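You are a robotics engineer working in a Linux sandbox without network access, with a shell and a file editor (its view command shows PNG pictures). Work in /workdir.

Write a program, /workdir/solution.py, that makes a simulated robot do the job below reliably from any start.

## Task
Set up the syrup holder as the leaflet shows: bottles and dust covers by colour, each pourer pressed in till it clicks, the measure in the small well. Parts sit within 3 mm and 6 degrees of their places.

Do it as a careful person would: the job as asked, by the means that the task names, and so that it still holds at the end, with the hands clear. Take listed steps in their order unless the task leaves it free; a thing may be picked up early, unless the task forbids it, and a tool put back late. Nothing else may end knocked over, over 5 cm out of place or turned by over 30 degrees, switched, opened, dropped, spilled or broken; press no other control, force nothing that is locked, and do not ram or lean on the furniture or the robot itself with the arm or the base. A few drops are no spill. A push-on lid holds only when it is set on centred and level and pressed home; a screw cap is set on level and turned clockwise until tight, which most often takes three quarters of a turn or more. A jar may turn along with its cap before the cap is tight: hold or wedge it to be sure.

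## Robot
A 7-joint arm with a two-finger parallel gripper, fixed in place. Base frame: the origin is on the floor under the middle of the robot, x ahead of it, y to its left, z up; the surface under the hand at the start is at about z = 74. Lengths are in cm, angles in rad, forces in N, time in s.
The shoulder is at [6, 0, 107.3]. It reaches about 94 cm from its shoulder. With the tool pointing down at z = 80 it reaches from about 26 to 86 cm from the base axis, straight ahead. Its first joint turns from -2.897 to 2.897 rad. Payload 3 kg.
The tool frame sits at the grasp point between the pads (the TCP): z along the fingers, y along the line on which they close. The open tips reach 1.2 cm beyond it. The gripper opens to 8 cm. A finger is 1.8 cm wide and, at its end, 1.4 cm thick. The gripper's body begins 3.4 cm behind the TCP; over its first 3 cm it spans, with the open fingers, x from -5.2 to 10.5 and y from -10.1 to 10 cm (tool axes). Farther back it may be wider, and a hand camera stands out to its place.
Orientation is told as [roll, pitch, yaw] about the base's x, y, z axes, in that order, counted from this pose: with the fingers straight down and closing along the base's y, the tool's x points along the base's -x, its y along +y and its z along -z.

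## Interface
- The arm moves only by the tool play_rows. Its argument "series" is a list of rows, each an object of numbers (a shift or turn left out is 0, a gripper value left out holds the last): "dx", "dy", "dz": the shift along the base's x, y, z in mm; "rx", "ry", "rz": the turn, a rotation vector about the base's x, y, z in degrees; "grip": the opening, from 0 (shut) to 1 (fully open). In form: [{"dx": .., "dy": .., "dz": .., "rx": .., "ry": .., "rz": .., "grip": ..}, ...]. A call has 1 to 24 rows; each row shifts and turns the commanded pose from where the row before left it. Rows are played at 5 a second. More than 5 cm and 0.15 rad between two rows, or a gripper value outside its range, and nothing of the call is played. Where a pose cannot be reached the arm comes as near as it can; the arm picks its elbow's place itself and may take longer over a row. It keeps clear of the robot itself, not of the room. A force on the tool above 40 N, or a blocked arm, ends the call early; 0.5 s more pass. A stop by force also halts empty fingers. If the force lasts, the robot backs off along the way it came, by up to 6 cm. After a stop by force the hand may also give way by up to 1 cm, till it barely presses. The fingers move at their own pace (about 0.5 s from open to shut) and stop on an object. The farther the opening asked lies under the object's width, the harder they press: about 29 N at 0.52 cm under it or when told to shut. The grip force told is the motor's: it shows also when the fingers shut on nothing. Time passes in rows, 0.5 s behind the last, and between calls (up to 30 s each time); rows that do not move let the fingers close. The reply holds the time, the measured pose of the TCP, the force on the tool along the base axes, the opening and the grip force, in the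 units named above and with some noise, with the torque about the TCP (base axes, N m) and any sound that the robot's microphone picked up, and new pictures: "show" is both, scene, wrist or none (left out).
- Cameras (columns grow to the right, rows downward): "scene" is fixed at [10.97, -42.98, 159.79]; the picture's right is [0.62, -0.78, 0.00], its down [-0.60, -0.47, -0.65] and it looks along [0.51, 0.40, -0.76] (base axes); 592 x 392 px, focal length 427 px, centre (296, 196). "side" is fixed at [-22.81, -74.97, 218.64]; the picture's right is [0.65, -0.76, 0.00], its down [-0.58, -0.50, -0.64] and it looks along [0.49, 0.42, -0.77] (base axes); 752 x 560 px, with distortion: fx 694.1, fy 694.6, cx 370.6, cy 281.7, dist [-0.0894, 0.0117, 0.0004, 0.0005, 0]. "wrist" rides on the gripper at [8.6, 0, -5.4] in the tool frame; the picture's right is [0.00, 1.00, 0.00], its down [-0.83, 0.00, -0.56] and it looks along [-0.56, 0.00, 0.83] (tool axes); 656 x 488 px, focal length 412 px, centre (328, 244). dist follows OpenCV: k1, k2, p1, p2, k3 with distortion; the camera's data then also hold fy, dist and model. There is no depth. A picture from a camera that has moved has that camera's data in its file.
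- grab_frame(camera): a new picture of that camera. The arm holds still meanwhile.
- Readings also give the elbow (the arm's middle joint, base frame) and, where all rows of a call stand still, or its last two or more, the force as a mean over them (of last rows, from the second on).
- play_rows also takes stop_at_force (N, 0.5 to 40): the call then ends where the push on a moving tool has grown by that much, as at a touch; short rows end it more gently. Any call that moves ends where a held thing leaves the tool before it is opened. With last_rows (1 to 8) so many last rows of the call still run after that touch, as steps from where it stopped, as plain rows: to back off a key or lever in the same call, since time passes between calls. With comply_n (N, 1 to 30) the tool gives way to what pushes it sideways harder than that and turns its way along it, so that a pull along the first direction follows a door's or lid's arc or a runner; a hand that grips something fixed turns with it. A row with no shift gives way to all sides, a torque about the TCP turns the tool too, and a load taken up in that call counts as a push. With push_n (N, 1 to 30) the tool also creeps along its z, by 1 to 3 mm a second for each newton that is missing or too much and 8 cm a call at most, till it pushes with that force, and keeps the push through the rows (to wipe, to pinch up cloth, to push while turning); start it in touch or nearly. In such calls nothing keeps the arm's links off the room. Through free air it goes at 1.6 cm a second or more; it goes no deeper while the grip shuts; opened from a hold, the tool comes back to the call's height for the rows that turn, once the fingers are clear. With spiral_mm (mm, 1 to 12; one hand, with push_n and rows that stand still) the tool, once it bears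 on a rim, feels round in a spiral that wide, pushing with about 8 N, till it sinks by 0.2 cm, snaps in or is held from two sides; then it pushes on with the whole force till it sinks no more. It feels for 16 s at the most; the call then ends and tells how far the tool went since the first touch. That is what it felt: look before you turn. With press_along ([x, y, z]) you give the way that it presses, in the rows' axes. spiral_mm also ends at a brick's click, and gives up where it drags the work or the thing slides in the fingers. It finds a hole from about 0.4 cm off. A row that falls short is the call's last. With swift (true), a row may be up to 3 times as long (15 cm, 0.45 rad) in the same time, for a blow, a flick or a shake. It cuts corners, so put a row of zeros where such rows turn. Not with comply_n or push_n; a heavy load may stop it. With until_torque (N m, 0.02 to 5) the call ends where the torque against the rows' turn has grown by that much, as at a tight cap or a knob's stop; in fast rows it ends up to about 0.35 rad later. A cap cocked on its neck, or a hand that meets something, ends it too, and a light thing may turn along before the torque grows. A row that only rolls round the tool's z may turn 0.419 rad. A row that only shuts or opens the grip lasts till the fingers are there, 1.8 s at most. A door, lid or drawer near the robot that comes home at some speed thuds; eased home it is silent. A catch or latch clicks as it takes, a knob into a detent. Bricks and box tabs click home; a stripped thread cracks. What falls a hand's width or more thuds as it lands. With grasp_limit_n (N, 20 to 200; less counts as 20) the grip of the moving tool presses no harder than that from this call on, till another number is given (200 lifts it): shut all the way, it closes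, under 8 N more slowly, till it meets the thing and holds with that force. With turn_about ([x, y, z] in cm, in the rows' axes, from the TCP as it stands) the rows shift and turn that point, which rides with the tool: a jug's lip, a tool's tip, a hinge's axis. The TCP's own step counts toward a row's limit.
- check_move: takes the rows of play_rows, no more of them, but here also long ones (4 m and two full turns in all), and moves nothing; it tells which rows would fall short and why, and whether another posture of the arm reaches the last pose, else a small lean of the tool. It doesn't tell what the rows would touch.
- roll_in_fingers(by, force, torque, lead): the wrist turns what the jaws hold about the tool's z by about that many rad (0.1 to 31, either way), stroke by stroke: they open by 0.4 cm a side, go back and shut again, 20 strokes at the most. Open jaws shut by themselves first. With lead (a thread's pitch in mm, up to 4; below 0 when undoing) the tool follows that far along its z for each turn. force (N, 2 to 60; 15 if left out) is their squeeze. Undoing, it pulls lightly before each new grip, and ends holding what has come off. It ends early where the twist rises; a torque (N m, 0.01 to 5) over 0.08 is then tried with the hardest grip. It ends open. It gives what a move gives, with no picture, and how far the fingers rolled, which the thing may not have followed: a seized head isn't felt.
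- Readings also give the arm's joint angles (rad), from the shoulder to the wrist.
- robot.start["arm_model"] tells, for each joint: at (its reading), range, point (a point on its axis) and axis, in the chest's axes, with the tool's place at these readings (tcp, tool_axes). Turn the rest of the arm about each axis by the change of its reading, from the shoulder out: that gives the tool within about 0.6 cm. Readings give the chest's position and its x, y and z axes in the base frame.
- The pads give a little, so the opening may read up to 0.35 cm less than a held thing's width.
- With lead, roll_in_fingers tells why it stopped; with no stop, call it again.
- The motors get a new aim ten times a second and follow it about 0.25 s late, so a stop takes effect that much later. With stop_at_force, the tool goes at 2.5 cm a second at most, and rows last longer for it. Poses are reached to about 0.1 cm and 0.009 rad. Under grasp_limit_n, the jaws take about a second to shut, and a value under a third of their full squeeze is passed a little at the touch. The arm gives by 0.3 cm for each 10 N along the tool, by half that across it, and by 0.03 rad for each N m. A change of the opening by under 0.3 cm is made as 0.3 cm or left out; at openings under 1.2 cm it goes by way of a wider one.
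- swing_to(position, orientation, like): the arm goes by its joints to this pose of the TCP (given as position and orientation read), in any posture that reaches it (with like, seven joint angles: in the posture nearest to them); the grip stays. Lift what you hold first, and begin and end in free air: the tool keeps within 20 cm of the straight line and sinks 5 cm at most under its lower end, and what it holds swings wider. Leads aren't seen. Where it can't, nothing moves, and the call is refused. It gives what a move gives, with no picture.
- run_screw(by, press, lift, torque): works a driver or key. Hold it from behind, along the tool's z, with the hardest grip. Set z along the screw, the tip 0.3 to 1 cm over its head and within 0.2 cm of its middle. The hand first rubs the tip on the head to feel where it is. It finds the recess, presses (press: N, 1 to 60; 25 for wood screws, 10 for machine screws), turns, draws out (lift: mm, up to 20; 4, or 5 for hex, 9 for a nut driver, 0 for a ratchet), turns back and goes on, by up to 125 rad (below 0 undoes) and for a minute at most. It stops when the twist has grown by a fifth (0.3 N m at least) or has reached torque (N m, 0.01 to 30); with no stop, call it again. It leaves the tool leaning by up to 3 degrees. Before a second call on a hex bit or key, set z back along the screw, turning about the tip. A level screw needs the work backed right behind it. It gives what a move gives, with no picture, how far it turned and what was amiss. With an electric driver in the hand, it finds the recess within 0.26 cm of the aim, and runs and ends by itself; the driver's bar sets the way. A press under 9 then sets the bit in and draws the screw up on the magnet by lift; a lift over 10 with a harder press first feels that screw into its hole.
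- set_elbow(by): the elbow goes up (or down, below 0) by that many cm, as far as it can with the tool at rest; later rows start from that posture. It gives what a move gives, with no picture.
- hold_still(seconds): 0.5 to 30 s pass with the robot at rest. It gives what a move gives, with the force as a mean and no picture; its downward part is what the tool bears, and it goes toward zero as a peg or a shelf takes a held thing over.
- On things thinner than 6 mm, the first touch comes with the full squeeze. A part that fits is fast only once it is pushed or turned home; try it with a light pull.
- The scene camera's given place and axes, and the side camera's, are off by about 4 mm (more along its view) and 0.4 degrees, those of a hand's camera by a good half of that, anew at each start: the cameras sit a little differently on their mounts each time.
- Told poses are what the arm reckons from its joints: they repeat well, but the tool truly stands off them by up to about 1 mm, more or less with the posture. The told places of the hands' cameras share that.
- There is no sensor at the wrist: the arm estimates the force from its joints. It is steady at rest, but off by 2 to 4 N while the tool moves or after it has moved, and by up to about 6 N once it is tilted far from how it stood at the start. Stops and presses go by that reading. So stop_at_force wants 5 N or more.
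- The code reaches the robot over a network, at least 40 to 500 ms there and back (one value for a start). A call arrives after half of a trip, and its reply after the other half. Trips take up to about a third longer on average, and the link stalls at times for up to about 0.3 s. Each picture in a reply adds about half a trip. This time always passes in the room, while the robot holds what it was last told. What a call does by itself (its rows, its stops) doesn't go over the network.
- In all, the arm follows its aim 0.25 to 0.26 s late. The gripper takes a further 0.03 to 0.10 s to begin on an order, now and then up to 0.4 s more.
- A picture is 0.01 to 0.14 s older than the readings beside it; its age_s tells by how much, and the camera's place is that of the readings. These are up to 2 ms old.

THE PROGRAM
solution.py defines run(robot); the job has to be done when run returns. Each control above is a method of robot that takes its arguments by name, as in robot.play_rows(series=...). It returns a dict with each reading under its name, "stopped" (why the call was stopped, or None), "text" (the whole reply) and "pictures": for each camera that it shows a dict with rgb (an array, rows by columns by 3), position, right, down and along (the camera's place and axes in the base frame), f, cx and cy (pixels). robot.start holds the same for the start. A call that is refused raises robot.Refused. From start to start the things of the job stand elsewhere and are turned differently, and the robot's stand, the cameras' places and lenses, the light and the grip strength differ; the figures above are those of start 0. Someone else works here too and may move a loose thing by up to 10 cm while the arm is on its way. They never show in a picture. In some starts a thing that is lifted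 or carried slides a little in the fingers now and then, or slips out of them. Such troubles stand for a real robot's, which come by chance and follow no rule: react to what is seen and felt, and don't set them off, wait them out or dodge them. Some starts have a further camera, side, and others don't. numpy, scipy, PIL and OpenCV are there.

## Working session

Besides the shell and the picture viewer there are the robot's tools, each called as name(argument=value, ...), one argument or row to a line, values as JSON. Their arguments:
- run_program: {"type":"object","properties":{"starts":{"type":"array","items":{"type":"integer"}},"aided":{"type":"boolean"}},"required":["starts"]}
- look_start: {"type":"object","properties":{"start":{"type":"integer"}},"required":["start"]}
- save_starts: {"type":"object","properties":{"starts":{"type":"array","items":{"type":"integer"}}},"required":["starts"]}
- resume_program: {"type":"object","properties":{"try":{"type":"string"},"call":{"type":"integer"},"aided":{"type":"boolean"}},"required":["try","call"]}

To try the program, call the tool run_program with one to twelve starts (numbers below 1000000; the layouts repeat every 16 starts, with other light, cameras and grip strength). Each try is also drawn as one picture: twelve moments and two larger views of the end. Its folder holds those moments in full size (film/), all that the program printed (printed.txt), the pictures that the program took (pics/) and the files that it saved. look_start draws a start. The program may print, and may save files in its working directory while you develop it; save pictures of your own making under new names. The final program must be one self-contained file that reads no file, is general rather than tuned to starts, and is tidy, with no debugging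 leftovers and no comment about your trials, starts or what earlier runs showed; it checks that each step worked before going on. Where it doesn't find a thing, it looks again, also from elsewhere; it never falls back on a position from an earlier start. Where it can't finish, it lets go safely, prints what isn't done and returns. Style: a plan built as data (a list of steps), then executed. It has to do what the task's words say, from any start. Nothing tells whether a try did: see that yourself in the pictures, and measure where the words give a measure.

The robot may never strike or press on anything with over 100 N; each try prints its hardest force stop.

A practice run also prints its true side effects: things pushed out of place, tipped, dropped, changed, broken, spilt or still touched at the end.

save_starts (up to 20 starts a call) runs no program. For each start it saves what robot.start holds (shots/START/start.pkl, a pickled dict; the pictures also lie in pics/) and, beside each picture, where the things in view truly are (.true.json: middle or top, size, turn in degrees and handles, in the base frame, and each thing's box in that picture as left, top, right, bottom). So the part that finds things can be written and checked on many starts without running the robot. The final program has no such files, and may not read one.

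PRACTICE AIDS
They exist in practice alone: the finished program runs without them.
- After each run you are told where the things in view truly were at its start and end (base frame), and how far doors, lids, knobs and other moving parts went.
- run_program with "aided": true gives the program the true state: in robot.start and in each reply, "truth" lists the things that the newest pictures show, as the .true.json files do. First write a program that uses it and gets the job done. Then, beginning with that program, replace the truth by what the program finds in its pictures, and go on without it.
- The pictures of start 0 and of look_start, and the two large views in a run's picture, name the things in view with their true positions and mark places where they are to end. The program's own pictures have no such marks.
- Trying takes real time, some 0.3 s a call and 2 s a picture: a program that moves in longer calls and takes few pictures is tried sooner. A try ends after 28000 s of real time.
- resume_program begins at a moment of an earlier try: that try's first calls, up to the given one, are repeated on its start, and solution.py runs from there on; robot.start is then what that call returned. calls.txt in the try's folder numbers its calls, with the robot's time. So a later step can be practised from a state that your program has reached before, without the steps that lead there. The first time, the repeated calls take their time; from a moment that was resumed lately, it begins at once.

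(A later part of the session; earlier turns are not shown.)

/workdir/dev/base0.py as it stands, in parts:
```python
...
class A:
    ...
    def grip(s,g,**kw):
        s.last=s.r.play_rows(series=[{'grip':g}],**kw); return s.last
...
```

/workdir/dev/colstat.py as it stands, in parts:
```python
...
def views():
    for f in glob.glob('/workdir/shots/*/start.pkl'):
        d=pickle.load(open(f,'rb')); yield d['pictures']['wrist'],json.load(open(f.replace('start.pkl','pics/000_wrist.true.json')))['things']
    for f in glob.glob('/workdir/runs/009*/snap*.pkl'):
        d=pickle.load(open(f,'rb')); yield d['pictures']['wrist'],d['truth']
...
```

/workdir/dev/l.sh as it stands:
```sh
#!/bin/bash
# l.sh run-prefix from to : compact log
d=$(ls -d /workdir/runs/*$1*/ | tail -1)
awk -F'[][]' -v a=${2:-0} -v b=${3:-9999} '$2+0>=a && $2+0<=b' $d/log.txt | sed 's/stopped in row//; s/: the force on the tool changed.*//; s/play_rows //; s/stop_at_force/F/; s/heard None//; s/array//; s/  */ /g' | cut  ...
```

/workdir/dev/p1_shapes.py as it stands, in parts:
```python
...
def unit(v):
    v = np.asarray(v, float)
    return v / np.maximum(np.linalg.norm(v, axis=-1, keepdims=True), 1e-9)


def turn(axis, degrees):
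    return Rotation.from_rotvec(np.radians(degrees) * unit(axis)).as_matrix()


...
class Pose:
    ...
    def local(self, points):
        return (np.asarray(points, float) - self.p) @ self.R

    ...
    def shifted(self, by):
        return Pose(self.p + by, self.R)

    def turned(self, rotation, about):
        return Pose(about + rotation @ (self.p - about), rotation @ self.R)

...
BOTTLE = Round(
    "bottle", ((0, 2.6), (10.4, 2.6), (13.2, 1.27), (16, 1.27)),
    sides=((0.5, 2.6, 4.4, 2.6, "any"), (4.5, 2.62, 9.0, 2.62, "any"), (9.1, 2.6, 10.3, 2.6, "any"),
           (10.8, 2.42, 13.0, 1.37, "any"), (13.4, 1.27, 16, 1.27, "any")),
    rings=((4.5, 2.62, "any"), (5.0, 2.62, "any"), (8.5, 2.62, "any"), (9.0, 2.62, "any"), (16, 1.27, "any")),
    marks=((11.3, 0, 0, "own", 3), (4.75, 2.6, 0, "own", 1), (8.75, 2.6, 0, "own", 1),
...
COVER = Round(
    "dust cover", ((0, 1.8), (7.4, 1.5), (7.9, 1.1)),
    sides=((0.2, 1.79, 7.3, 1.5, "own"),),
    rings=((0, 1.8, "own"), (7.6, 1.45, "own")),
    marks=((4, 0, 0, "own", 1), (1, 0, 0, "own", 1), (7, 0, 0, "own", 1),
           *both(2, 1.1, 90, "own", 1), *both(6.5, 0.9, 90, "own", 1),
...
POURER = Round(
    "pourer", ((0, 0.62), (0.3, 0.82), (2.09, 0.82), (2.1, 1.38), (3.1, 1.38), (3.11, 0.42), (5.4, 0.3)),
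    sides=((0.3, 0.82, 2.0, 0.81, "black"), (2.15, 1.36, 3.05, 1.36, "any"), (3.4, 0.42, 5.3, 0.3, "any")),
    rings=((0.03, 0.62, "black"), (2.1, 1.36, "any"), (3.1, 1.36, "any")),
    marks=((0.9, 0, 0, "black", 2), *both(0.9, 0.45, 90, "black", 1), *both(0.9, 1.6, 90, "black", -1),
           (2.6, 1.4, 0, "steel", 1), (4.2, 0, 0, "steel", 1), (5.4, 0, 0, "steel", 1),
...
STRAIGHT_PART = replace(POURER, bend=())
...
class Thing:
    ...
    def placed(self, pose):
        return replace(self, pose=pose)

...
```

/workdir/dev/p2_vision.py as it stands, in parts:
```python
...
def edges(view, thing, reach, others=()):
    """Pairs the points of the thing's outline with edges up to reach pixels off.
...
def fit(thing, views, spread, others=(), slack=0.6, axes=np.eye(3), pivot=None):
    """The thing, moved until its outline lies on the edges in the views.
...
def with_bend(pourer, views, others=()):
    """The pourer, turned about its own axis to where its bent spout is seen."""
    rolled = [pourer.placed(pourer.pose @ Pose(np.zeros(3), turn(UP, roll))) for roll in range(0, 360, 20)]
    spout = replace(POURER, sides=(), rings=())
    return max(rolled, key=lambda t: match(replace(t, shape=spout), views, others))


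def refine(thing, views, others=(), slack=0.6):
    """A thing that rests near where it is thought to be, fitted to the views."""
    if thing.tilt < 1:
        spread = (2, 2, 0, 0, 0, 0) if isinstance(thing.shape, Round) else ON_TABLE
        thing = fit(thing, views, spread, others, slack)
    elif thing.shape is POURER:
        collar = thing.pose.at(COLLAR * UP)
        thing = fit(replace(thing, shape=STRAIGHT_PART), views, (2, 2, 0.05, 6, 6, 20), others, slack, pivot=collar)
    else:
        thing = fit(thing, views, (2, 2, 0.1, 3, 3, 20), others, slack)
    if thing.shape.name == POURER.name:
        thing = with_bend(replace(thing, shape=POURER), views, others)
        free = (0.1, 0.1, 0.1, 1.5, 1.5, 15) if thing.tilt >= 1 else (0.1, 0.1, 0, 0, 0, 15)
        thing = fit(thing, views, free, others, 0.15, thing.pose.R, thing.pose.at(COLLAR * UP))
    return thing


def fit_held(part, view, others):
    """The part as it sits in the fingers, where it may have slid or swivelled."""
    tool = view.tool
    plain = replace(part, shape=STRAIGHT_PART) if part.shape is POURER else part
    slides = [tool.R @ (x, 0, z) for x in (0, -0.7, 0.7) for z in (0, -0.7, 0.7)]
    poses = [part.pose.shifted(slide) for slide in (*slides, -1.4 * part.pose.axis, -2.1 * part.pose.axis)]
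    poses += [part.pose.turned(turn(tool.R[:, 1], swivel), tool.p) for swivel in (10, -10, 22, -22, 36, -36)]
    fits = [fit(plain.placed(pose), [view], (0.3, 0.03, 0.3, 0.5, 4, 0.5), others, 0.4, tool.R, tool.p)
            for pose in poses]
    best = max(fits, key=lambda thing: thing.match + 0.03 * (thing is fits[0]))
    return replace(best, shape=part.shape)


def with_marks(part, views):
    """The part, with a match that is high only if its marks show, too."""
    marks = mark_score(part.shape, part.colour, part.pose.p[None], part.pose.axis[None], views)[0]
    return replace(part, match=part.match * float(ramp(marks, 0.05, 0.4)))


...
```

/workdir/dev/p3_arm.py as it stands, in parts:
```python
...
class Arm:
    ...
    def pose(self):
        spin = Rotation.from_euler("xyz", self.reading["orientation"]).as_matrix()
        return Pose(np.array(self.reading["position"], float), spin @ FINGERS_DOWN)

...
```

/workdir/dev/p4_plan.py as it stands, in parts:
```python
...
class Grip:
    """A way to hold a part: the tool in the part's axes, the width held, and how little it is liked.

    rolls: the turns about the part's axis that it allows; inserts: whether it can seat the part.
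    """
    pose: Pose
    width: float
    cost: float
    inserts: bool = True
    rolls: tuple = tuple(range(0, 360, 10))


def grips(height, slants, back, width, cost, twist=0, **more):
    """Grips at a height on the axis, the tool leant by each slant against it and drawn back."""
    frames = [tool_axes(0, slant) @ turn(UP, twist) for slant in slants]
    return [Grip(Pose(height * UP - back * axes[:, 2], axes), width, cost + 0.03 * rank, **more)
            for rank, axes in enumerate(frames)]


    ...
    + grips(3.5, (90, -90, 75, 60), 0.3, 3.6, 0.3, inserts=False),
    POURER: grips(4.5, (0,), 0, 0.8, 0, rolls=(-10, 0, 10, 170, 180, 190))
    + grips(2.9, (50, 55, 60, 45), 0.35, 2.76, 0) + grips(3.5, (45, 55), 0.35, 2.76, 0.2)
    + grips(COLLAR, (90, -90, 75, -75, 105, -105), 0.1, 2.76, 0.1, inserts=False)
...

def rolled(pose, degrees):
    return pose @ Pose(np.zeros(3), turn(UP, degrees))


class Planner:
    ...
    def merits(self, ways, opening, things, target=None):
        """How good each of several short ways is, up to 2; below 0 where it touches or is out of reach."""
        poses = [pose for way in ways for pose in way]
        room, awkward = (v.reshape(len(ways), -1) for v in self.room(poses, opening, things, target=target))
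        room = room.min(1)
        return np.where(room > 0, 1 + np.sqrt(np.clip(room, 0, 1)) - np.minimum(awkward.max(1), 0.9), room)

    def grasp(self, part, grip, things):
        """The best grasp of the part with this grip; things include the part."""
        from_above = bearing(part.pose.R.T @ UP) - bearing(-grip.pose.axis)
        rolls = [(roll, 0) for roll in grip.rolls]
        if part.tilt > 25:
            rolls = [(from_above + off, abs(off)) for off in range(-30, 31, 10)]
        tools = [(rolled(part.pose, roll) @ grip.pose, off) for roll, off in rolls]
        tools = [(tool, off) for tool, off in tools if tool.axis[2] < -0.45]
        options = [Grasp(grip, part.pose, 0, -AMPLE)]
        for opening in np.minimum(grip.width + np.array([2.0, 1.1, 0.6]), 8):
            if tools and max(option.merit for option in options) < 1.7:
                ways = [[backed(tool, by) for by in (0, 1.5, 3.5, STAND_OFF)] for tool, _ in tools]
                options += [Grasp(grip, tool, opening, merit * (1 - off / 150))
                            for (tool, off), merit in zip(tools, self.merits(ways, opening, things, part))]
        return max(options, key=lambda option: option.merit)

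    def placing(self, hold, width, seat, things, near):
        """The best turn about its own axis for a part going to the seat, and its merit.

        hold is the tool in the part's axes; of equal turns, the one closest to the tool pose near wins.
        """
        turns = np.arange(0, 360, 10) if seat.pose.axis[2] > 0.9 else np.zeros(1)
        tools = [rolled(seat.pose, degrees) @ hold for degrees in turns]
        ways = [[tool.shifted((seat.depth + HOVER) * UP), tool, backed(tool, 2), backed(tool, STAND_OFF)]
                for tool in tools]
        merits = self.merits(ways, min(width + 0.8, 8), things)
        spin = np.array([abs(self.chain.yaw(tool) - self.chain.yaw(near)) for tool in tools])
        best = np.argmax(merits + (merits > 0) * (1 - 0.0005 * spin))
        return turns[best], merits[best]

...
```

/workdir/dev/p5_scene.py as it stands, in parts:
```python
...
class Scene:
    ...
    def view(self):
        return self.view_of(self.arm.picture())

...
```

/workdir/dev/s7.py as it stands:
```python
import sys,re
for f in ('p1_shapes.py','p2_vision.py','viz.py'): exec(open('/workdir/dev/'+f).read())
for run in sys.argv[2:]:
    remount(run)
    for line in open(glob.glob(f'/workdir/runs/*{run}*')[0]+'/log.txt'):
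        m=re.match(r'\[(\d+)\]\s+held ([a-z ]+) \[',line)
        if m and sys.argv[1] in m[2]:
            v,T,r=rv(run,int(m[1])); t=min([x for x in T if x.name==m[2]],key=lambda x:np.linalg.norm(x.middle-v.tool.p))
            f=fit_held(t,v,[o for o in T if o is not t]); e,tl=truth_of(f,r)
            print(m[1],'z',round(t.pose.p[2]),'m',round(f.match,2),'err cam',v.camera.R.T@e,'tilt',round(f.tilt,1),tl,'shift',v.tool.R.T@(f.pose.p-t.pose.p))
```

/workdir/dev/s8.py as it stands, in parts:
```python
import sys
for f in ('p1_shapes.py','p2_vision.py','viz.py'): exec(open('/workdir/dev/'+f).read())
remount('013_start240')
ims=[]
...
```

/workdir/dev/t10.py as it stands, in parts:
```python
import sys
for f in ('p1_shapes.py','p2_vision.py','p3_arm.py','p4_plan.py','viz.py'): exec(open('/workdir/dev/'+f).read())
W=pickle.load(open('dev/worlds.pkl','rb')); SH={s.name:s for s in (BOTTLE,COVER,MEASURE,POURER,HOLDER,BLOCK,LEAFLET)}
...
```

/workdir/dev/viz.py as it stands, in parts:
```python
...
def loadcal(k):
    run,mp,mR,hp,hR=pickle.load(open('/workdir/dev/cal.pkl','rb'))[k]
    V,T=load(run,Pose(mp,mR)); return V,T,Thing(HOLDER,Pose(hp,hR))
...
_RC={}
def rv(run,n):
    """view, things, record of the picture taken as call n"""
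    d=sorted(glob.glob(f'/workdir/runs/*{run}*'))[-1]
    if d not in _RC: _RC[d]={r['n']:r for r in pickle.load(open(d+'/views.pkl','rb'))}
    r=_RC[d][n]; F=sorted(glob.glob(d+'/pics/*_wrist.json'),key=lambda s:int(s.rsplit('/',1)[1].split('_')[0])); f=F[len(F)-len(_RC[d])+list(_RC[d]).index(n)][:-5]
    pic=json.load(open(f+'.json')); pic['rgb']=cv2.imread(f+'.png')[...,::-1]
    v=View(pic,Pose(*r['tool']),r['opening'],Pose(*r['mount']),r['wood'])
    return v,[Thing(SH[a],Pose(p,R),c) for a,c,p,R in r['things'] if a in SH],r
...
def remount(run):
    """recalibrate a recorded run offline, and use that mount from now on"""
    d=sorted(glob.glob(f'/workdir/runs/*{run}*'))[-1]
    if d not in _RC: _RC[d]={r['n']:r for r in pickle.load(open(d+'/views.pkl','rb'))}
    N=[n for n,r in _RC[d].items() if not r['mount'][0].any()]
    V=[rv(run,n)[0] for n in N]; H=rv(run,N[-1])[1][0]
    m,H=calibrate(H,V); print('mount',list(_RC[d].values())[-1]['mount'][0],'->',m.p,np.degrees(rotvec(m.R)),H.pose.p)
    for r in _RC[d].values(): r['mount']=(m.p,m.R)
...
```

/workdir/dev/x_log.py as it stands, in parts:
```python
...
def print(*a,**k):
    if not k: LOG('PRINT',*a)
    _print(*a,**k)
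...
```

View /workdir/v/a.png

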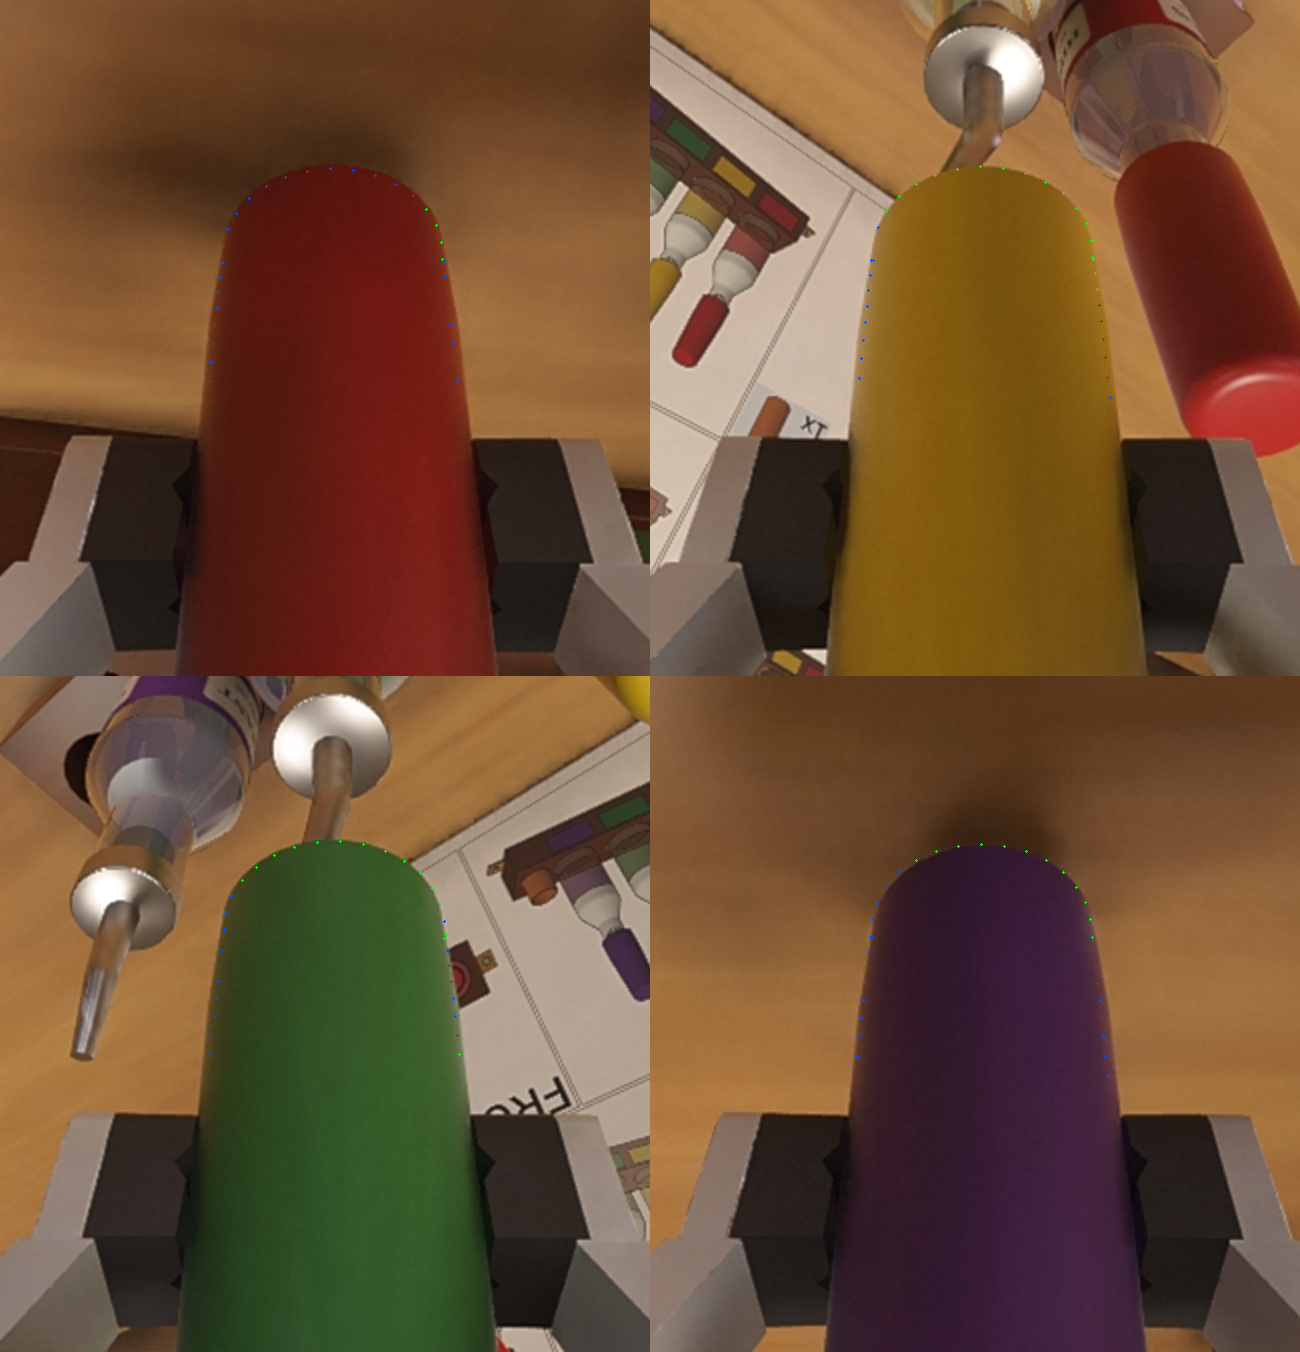

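```bash
cd /workdir; cat > dev/s9.py <<'E'
import sys
for f in ('p1_shapes.py','p2_vision.py','viz.py'): exec(open('/workdir/dev/'+f).read())
run='013_start240'
remount(run)
d=sorted(glob.glob(f'/workdir/runs/*{run}*'))[-1]
C=replace(COVER,sides=((0.2,1.79,7.3,1.55,"any"),),rings=())
rows=[]
for n,r in _RC[d].items():
    if not r['mount'][0].any() or n<29: continue
    v,T,r=rv(run,n)
    for t in T:
        if t.shape is COVER and t.tilt<1 and t.pose.p[2]<74.3 and np.linalg.norm(t.middle-v.camera.p)<33:
            try: tr=[x for x in r['truth'] if x['name'].startswith(t.colour+' dust')][0]
            except IndexError: continue
            g=replace(t,shape=C)
            P,m,o,c=edges(v,g,5,[x for x in T if x is not t])
            if not len(P): continue
            L=g.pose.local(P); rad=unit(L*(1,1,0))@g.pose.R.T
            dr=o/np.sum(m*rad,1); s=np.sign(np.cross(v.camera.p-g.middle,rad)[:,2])
            for h in np.unique(L[:,2].round(2)):
                k=(np.abs(L[:,2]-h)<0.02)&(c>0.5)
                if k.sum()==2: rows.append((h,np.hypot(*L[k][0,:2])+dr[k].mean(),np.linalg.norm(t.middle-v.camera.p)))
rows=np.array(rows)
for h in np.unique(rows[:,0]):
    k=rows[:,0]==h; kk=k&(rows[:,2]<22); print(h,k.sum(),np.median(rows[k,1]).round(3),kk.sum(),np.median(rows[kk,1]).round(3))
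E
python3 dev/s9.py
```

```text
mount [-0.03 -0.13  0.11] -> [-0.06 -0.15  0.13] [-0.   -0.28 -0.08] [66.35 -4.96 74.  ]
0.38 27 1.771 8 1.779
0.73 27 1.767 8 1.773
1.09 27 1.767 8 1.768
1.44 26 1.764 7 1.767
1.8 26 1.76 7 1.769
2.15 26 1.749 7 1.759
2.51 27 1.732 7 1.742
2.86 28 1.715 7 1.724
3.22 30 1.692 7 1.708
3.57 29 1.673 6 1.693
3.93 31 1.652 5 1.673
4.28 32 1.634 6 1.658
4.64 35 1.622 7 1.642
4.99 35 1.598 6 1.624
5.35 34 1.58 5 1.611
5.7 34 1.562 5 1.595
6.06 34 1.545 5 1.574
6.41 37 1.527 8 1.56
6.77 36 1.512 8 1.54
7.12 35 1.499 8 1.519
```

```bash
cd /workdir/dev; python3 - <<'E'
import re
s=open('p1_shapes.py').read()
s=s.replace('''    "dust cover", ((0, 1.8), (7.4, 1.5), (7.9, 1.1)),
    sides=((0.2, 1.79, 7.3, 1.5, "own"),),
    rings=((0, 1.8, "own"), (7.6, 1.45, "own")),''','''    "dust cover", ((0, 1.8), (1.9, 1.79), (7.4, 1.53), (7.9, 1.1)),
    sides=((0.2, 1.79, 1.9, 1.79, "own"), (1.9, 1.79, 7.3, 1.53, "own")),
    rings=((0, 1.79, "own"), (7.6, 1.45, "own")),''')
open('p1_shapes.py','w').write(s)
s=open('p2_vision.py').read()
a=s.index('def fit_held'); b=s.index('def with_marks')
s=s[:a]+'''def fit_held(part, view, others):
    """The part as it sits in the fingers; a slide or swivel is believed only if it shows clearly."""
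    tool = view.tool
    plain = replace(part, shape=STRAIGHT_PART) if part.shape is POURER else part
    spread = (0.2, 0.03, 0.3, 0.5, 4 if part.shape in (POURER, BOTTLE) else 0.7, 0.5)
    slides = [tool.R @ (x, 0, z) for x in (0, -0.7, 0.7) for z in (0, -0.7, 0.7)]
    poses = [part.pose.shifted(slide) for slide in (*slides, -1.4 * part.pose.axis, -2.1 * part.pose.axis)]
    poses += [part.pose.turned(turn(tool.R[:, 1], swivel), tool.p) for swivel in (10, -10, 22, -22, 36, -36)]
    stayed, *moved = (fit(plain.placed(pose), [view], spread, others, 0.4, tool.R, tool.p) for pose in poses)
    best = max(moved, key=lambda thing: thing.match)
    return replace(best if best.match > max(stayed.match + 0.08, 0.35) else stayed, shape=part.shape)


'''+s[b:]
open('p2_vision.py','w').write(s)
E
cd ..; python3 dev/s7.py cover 013_start240 013_start243 | cut -c1-130; python3 dev/s7.py measure 013_start240 013_start243 | cut -c1-130
```

```text
mount [-0.03 -0.13  0.11] -> [-0.06 -0.15  0.13] [-0.   -0.28 -0.08] [66.35 -4.96 74.  ]
394 z 75 m 0.46 err cam [0.01 0.02 0.02] tilt 0.3 0 shift [0.06 0.   0.04]
397 z 98 m 0.68 err cam [ 0.04 -0.11 -0.14] tilt 0.1 4 shift [-0.09 -0.    0.16]
400 z 94 m 0.5 err cam [ 0.04 -0.21 -0.25] tilt 0.3 4 shift [-0.11 -0.02  0.22]
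403 z 98 m 0.58 err cam [ 0.06 -0.17 -0.25] tilt 0.3 5 shift [-0.06 -0.03  0.11]
406 z 94 m 0.35 err cam [ 0.05 -0.26 -0.41] tilt 0.3 6 shift [0.02 0.03 0.1 ]
409 z 98 m 0.53 err cam [ 0.05 -0.2  -0.27] tilt 0.1 5 shift [-0.08 -0.    0.09]
412 z 94 m 0.41 err cam [ 0.01 -0.25 -0.25] tilt 0.4 5 shift [-0.05 -0.04  0.18]
415 z 90 m 0.45 err cam [ 0.05 -0.2  -0.29] tilt 1.2 5 shift [-0.04  0.01  0.09]
417 z 90 m 0.43 err cam [ 0.02 -0.27 -0.36] tilt 1.3 5 shift [-0.01 -0.01  0.08]
433 z 76 m 0.54 err cam [0.05 0.   0.1 ] tilt 0.2 0 shift [ 0.04 -0.03  0.08]
436 z 98 m 0.7 err cam [0.03 0.01 0.02] tilt 0.1 1 shift [-0.    0.01  0.  ]
438 z 98 m 0.63 err cam [-0.01 -0.23 -0.23] tilt 0.2 5 shift [-0.07 -0.02  0.14]
441 z 94 m 0.61 err cam [-0.01 -0.3   0.02] tilt 0.3 6 shift [-0.23 -0.01  0.49]
444 z 98 m 0.52 err cam [ 0.02 -0.21 -0.39] tilt 0.2 6 shift [-0.06 -0.01  0.06]
447 z 95 m 0.57 err cam [-0.03 -0.25 -0.38] tilt 0.5 6 shift [-0.02 -0.01  0.18]
450 z 98 m 0.55 err cam [ 0.02 -0.22 -0.42] tilt 0.2 6 shift [-0.06 -0.01  0.08]
453 z 95 m 0.51 err cam [-0.   -0.32 -0.41] tilt 0.3 7 shift [-0.07 -0.04  0.22]
456 z 90 m 0.44 err cam [ 0.04 -0.28 -0.5 ] tilt 1.5 7 shift [-0.03 -0.    0.09]
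458 z 90 m 0.47 err cam [ 0.06 -0.25 -0.35] tilt 0.7 7 shift [-0.03  0.01  0.1 ]
474 z 75 m 0.6 err cam [ 0.04 -0.05  0.06] tilt 0.5 0 shift [0.04 0.02 0.11]
477 z 98 m 0.67 err cam [0.   0.01 0.04] tilt 0.2 1 shift [-0.02 -0.03  0.08]
479 z 98 m 0.61 err cam [ 0.03 -0.23 -0.25] tilt 0.4 5 shift [-0.05 -0.04  0.11]
484 z 90 m 0.64 err cam [ 0.02 -0.26 -0.23] tilt 0.4 5 shift [-0.04 -0.01  0.14]
500 z 75 m 0.62 err cam [-0.01  0.01  0.09] tilt 0.2 0 shift [ 0.    0.04 -0.02]
503 z 98 m 0.62 err cam [ 0.01 -0.23 -0.22] tilt 0.3 4 shift [-0.03 -0.03  0.1 ]
506 z 94 m 0.57 err cam [ 0.   -0.17 -0.2 ] tilt 0.3 5 shift [-0.03 -0.    0.08]
509 z 98 m 0.58 err cam [-0.03 -0.22 -0.32] tilt 0.1 5 shift [-0.01 -0.    0.11]
514 z 90 m 0.51 err cam [ 0.06 -0.24 -0.27] tilt 0.5 5 shift [-0.05 -0.05  0.12]
mount [-0.21 -0.15 -0.2 ] -> [-0.18 -0.18 -0.21] [-0.25 -0.17  0.06] [66.43 19.98 74.04]
358 z 76 m 0.58 err cam [ 0.02 -0.01  0.02] tilt 0.1 0 shift [-0.01 -0.04  0.02]
361 z 98 m 0.53 err cam [ 0.02 -0.13 -0.18] tilt 0.3 5 shift [-0.    0.01  0.04]
366 z 90 m 0.44 err cam [-0.03 -0.16 -0.15] tilt 0.1 5 shift [-0.06  0.04  0.13]
391 z 75 m 0.7 err cam [ 0.02  0.02 -0.21] tilt 0.1 0 shift [ 0.14 -0.01 -0.16]
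393 z 98 m 0.57 err cam [-0.01 -0.04 -0.05] tilt 0.6 5 shift [-0.27  0.08  0.59]
396 z 94 m 0.53 err cam [-0.   -0.08  0.2 ] tilt 0.7 6 shift [-0.28  0.08  0.68]
399 z 98 m 0.49 err cam [ 0.03  0.03 -0.38] tilt 0.2 6 shift [-0.04  0.    0.07]
402 z 94 m 0.5 err cam [ 0.04  0.02 -0.19] tilt 0.4 6 shift [-0.08  0.07  0.35]
405 z 98 m 0.48 err cam [ 0.04  0.02 -0.38] tilt 0.4 5 shift [-0.03 -0.    0.2 ]
408 z 94 m 0.45 err cam [-0.04 -0.03 -0.37] tilt 0.2 6 shift [0.   0.02 0.07]
411 z 90 m 0.46 err cam [ 0.    0.02 -0.25] tilt 0.6 3 shift [-0.09 -0.01  0.15]
413 z 90 m 0.47 err cam [-0.02  0.12 -0.48] tilt 0.4 3 shift [-0.01  0.02  0.  ]
mount [-0.03 -0.13  0.11] -> [-0.06 -0.15  0.13] [-0.   -0.28 -0.08] [66.35 -4.96 74.  ]
531 z 76 m 0.85 err cam [0.03 0.13 0.07] tilt 0.1 0 shift [-0.    0.   -0.09]
535 z 80 m 0.72 err cam [0.03 0.1  0.01] tilt 0.4 0 shift [ 0.07 -0.05  0.04]
539 z 75 m 0.24 err cam [ 0.    0.14 -0.08] tilt 0.1 2 shift [-0.03 -0.    0.04]
542 z 77 m 0.51 err cam [ 0.04  0.07 -0.12] tilt 0.7 2 shift [ 0.74 -0.02 -0.36]
546 z 76 m 0.82 err cam [ 0.03  0.08 -0.11] tilt 0.1 2 shift [-0.04  0.01  0.04]
550 z 74 m 0.78 err cam [-0.03  0.09 -0.01] tilt 0.3 1 shift [ 0.02 -0.03  0.04]
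578 z 75 m 0.87 err cam [0.02 0.13 0.09] tilt 0.1 0 shift [ 0.02 -0.01 -0.12]
582 z 80 m 0.78 err cam [ 0.04  0.13 -0.07] tilt 0.0 0 shift [ 0.07 -0.03 -0.03]
586 z 75 m 0.09 err cam [ 0.    0.15 -0.11] tilt 0.1 1 shift [ 0.02  0.   -0.02]
590 z 80 m 0.27 err cam [ 0.04 -1.77  0.89] tilt 0.4 4 shift [ 0.04 -0.   -0.11]
592 z 80 m 0.19 err cam [ 0.04 -3.32  1.62] tilt 0.2 0 shift [-0.08 -0.06  0.09]
594 z 80 m 0.43 err cam [ 0.08 -0.8   0.7 ] tilt 0.2 2 shift [-0.75  0.02 -1.28]
596 z 80 m 0.32 err cam [ 0.08 -0.94  0.7 ] tilt 0.2 3 shift [ 0.15 -0.02 -0.18]
598 z 80 m 0.7 err cam [0.05 0.15 0.01] tilt 0.6 1 shift [ 0.11 -0.04 -0.16]
600 z 78 m 0.61 err cam [-0.    0.18  0.1 ] tilt 0.8 1 shift [-0.15 -0.03  0.14]
603 z 80 m 0.71 err cam [-0.01  0.1   0.08] tilt 0.5 1 shift [ 0.26 -0.05  0.16]
607 z 75 m 0.1 err cam [-0.05  0.14 -0.07] tilt 0.3 1 shift [ 0.01  0.01 -0.01]
mount [-0.21 -0.15 -0.2 ] -> [-0.18 -0.18 -0.21] [-0.25 -0.17  0.06] [66.43 19.98 74.04]
429 z 75 m 0.87 err cam [0.01 0.07 0.07] tilt 0.2 0 shift [ 0.05  0.02 -0.1 ]
432 z 80 m 0.76 err cam [0.01 0.07 0.03] tilt 0.2 0 shift [ 0.05 -0.01 -0.01]
436 z 75 m 0.36 err cam [-0.09  0.23  0.36] tilt 9.7 1 shift [-0.76 -0.    0.45]
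```

```bash
cd /workdir/dev; cp -r /workdir/dev /tmp/dev_ctx3; python3 - <<'E'
def sub(f,a,b):
    s=open(f).read(); assert s.count(a)==1,(f,a,s.count(a)); open(f,'w').write(s.replace(a,b))
# vision: the bend needs two views
sub('p2_vision.py','''    if thing.shape.name == POURER.name:
        thing = with_bend(replace(thing, shape=POURER), views, others)
        free =''','''    if thing.shape.name == POURER.name:
        thing = replace(thing, shape=POURER)
    if thing.shape is POURER and len(views) > 1:
        thing = with_bend(thing, views, others)
        free =''')
sub('p2_vision.py','''def refine(thing, views, others=(), slack=0.6):
    """A thing that rests near where it is thought to be, fitted to the views."""
''','''def refine(thing, views, others=(), slack=0.6):
    """A thing that rests near where it is thought to be, fitted to the views; one view can't tell its slope."""
    slope = 1 if len(views) > 1 else 0.2
''')
sub('p2_vision.py','''        thing = fit(replace(thing, shape=STRAIGHT_PART), views, (2, 2, 0.05, 6, 6, 20), others, slack, pivot=collar)
    else:
        thing = fit(thing, views, (2, 2, 0.1, 3, 3, 20), others, slack)''','''        thing = fit(replace(thing, shape=STRAIGHT_PART), views, (2, 2, 0.05, 6 * slope, 6 * slope, 20), others, slack,
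                    pivot=collar)
    else:
        thing = fit(thing, views, (2, 2, 0.1, 3 * slope, 3 * slope, 20), others, slack)''')
# plan
sub('p4_plan.py','''    POURER: grips(4.5, (0,), 0, 0.8, 0, rolls=(-10, 0, 10, 170, 180, 190))
''','''    POURER: grips(4.45, (0,), 0, 0.8, 0)
''')
sub('p4_plan.py','''    """A way to hold a part: the tool in the part's axes, the width held, and how little it is liked.

    rolls: the turns about the part's axis that it allows; inserts: whether it can seat the part.
    """
    pose: Pose
    width: float
    cost: float
    inserts: bool = True
    rolls: tuple = tuple(range(0, 360, 10))
''','''    """A way to hold a part: the tool in its axes, the width held, how little it is liked, whether it can seat it."""
    pose: Pose
    width: float
    cost: float
    inserts: bool = True
''')
sub('p4_plan.py','rolls = [(roll, 0) for roll in grip.rolls]','rolls = [(roll, 0) for roll in range(0, 360, 10)]')
sub('p4_plan.py','''def rolled(pose, degrees):''','''def letting_go(width):
    """The opening that frees a part held at this width, wide enough to pass a bent spout."""
    return float(np.clip(width + 0.9, 2.3, 8))


def rolled(pose, degrees):''')
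sub('p4_plan.py','merits = self.merits(ways, min(width + 0.8, 8), things)','merits = self.merits(ways, letting_go(width), things)')
E
grep -n "seen = refine\|def refine" *.py | grep -v "^all\|^t\|^s"; sed -n 1,5p ../runs/013_start243/log.txt | cut -c1-400; ./l.sh 013_start243 200 360 200 | head -40
```

```text
p2_vision.py:358:def refine(thing, views, others=(), slack=0.6):
p5_scene.py:177:        seen = refine(thing, nearest_views(showing, thing.middle, 3) or showing, self.others(thing), 0.4)
p6_hand.py:28:        seen = refine(part, [self.scene.view()], self.others, 0.5)
p6_hand.py:142:        seen = refine(part, [self.scene.view()], self.others, 0.4)
[29] searched; missing [] True ['pourer [58.09 36.22 74.54] tilt 0.0 m 0.64 err [-0.01 -0.08  0.04] tilt 0']
[29] holder [66.43 19.98 74.04] 0.85 [-0.21 -0.15 -0.2 ] [-0.2  -0.12  0.07] missing [] t 95
[29] holder:0.85 leaflet:0.66 neighbour:0.00 neighbour:0.00 wall:0.00 pourer block:0.70 red bottle:0.64 yellow bottle:0.62 green bottle:0.61 purple bottle:0.67 red dust cover:0.65 yellow dust cover:0.61 green dust cover:0.73 purple dust cover:0.65 copper measure:0.70 pourer:0.65 pourer:0.65 pourer:0.65 pourer:0.64
[29] == choose red bottle | red bottle [77.72 -8.4  74.04] tilt 0.0 m 0.64 err [0.02 0.   0.04] tilt 0 merit 1.99 seat (array([66.43, 32.48, 74.84]), 3.2) t 99 clock 56.7
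[33] grip 0 merit 2.0 open 4.54
[204] searched; missing [] True ['pourer [49.19 39.14 75.49] tilt 91.9 m 0.66 err [-0.03 -0.11 0.07] tilt 92']
[204] == choose pourer in the purple bottle | pourer [49.19 39.14 75.49] tilt 91.9 m 0.66 err [-0.03 -0.11 0.07] tilt 92 merit 1.49 seat (([39.55, 31.05, 75.49]), 0.0) t 737 clock 594.5
[208] grip 13 merit 1.26 open 3.0
[214] picked pourer [49.19 39.13 75.54] tilt 93.3 m 0.66 err [ 0.03 -0.06 0.02] tilt 92 w 0.92 q [ 0.2 0.72 0.57 2.02 -0.78 0.63 0.55]
[216] held pourer [49.09 38.9 77.35] tilt 94.2 m 0.43 err [-0.18 -0.11 0.27] tilt 97 shift [ 0.22 -0.07 -0.2 ] turn 0.6
[218] held pourer [49.13 38.92 78.77] tilt 94.4 m 0.62 err [-0.15 -0.1 0.28] tilt 97 shift [-0.06 -0.01 0.05] turn 0.3
[219] ~ {'F': 7} [47.34, 41.09, 77.63] [0.4, -1.3, 2.3] w 0.92 10
[221] PRINT pourer in the purple bottle: the pourer can't be set in as it is held; looking again
[221] look_round [47.23 40.82 77.04] (-75, -25, 25, 75)
[231] searched; missing [] True ['pourer [53.22 43.2 75.49] tilt 91.2 m 0.65 err [-0.01 -0.11 0.11] tilt 92']
[231] == choose pourer in the yellow bottle | pourer [53.22 43.2 75.49] tilt 91.2 m 0.65 err [-0.01 -0.11 0.11] tilt 92 merit 1.56 seat (([38.76, 32.61, 75.49]), 0.0) t 834 clock 674.9
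[235] grip 14 merit 1.22 open 3.0
[239] elbow {'by': 7.844779158655811} [ 0.41 0.61 0.41 1.87 -0.41 0.73 -3.01]
[243] picked pourer [53.19 43.2 75.58] tilt 92.9 m 0.65 err [ 0.03 -0.03 0.09] tilt 92 w 0.9 q [ 0.46 0.75 0.34 1.83 -0.48 0.64 -2.93]
[245] held pourer [52.62 42.5 77.24] tilt 93.0 m 0.27 err [0.16 0.38 0.34] tilt 96 shift [-0.86 0.01 -0.21] turn 0.1
[248] held pourer [38.75 32.7 77.6 ] tilt 91.2 m 0.58 err [ 0.11 -0.37 0.22] tilt 93 shift [-0.08 0.02 0.01] turn 0.2
[249] lined up; host shift [0. 0. 0.] 0.85
[251] ~ {'F': 7} [41.69, 31.29, 76.89] [0.8, 2.4, 1.4] w 0.88 10
[251] pressed True off [ 0.06 -0.01 0.1 ]
[252] held pourer [38.8 32.67 75.6 ] tilt 91.6 m 0.54 err [ 0.16 -0.4 0.19] tilt 94 shift [-0.07 0.01 0.02] turn 0.1
[252] seated off [0.04 0.05 0.11] 91.6
[255] released pourer [38.67 32.69 75.5 ] tilt 91.7 m 0.65 err [-0. -0.1 0.08] tilt 92
[255] == choose pourer in the yellow bottle | pourer [38.67 32.69 75.5 ] tilt 91.7 m 0.65 err [-0. -0.1 0.08] tilt 92 merit 1.51 seat (([66.42, 25.51, 88.74]), 2.1) t 905 clock 755.6
[260] grip 1 merit 1.62 open 4.76
[263] elbow {'by': 3.075482625786634} [0.33 0.76 0.32 1.7 0.07 1.38 0.41]
[267] picked pourer [38.59 32.64 75.65] tilt 95.6 m 0.65 err [-0.11 -0.08 -0.02] tilt 92 w 2.68 q [0.34 0.81 0.32 1.81 0.09 1.29 0.4 ]
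[269] held pourer [38.67 32.62 77.09] tilt 92.6 m 0.61 err [-0.02 0.02 0.12] tilt 92 shift [-0.11 -0.04 -0.06] turn 3.0
[272] held pourer [66.43 25.49 92.8 ] tilt 0.7 m 0.61 err [ 0.15 -0.05 0. ] tilt 1 shift [-0.02 -0.01 -0.03] turn 0.7
[273] lined up; host shift [-0.05 -0.03 0.01] 0.46
[275] ~ {'F': 15} [66.52, 25.32, 91.83] [1.0, -0.4, 2.8] w 2.68 14
[276] ~ {'F': 20} [66.56, 25.36, 91.73] [1.4, 0.4, 4.6] w 2.68 heard snap 12
[276] pressed True off [ 0.15 -0.04 -0. ]
[277] held pourer [66.53 25.43 88.77] tilt 0.7 m 0.78 err [ 0.09 -0.03 0.07] tilt 0 shift [-0. -0.01 -0.02] turn 0.7
[277] seated off [ 0.16 -0.05 0.01] 0.7
[280] released pourer [66.37 25.48 88.75] tilt 0.0 m 0.65 err [0.07 0.08 0.05] tilt 0
[280] == choose pourer in the green bottle | pourer [56.59 31.48 74.54] tilt 0.0 m 0.65 err [-0.01 -0.02 0.04] tilt 0 merit -5.0 seat None t 1010 clock 816.1
[280] PRINT pourer in the green bottle: the pourer can't be reached; looking again
[280] look_round [56.59 31.48 77.04] (-75, -25, 25, 75)
[289] searched; missing [] True ['pourer [56.58 31.48 74.54] tilt 0.0 m 0.68 err [-0.02 -0.02 0.04] tilt 0']
[289] == choose pourer in the purple bottle | pourer [58.09 36.22 74.54] tilt 0.0 m 0.64 err [-0.01 -0.08 0.04] tilt 0 merit -5.0 seat None t 1086 clock 863.0
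```

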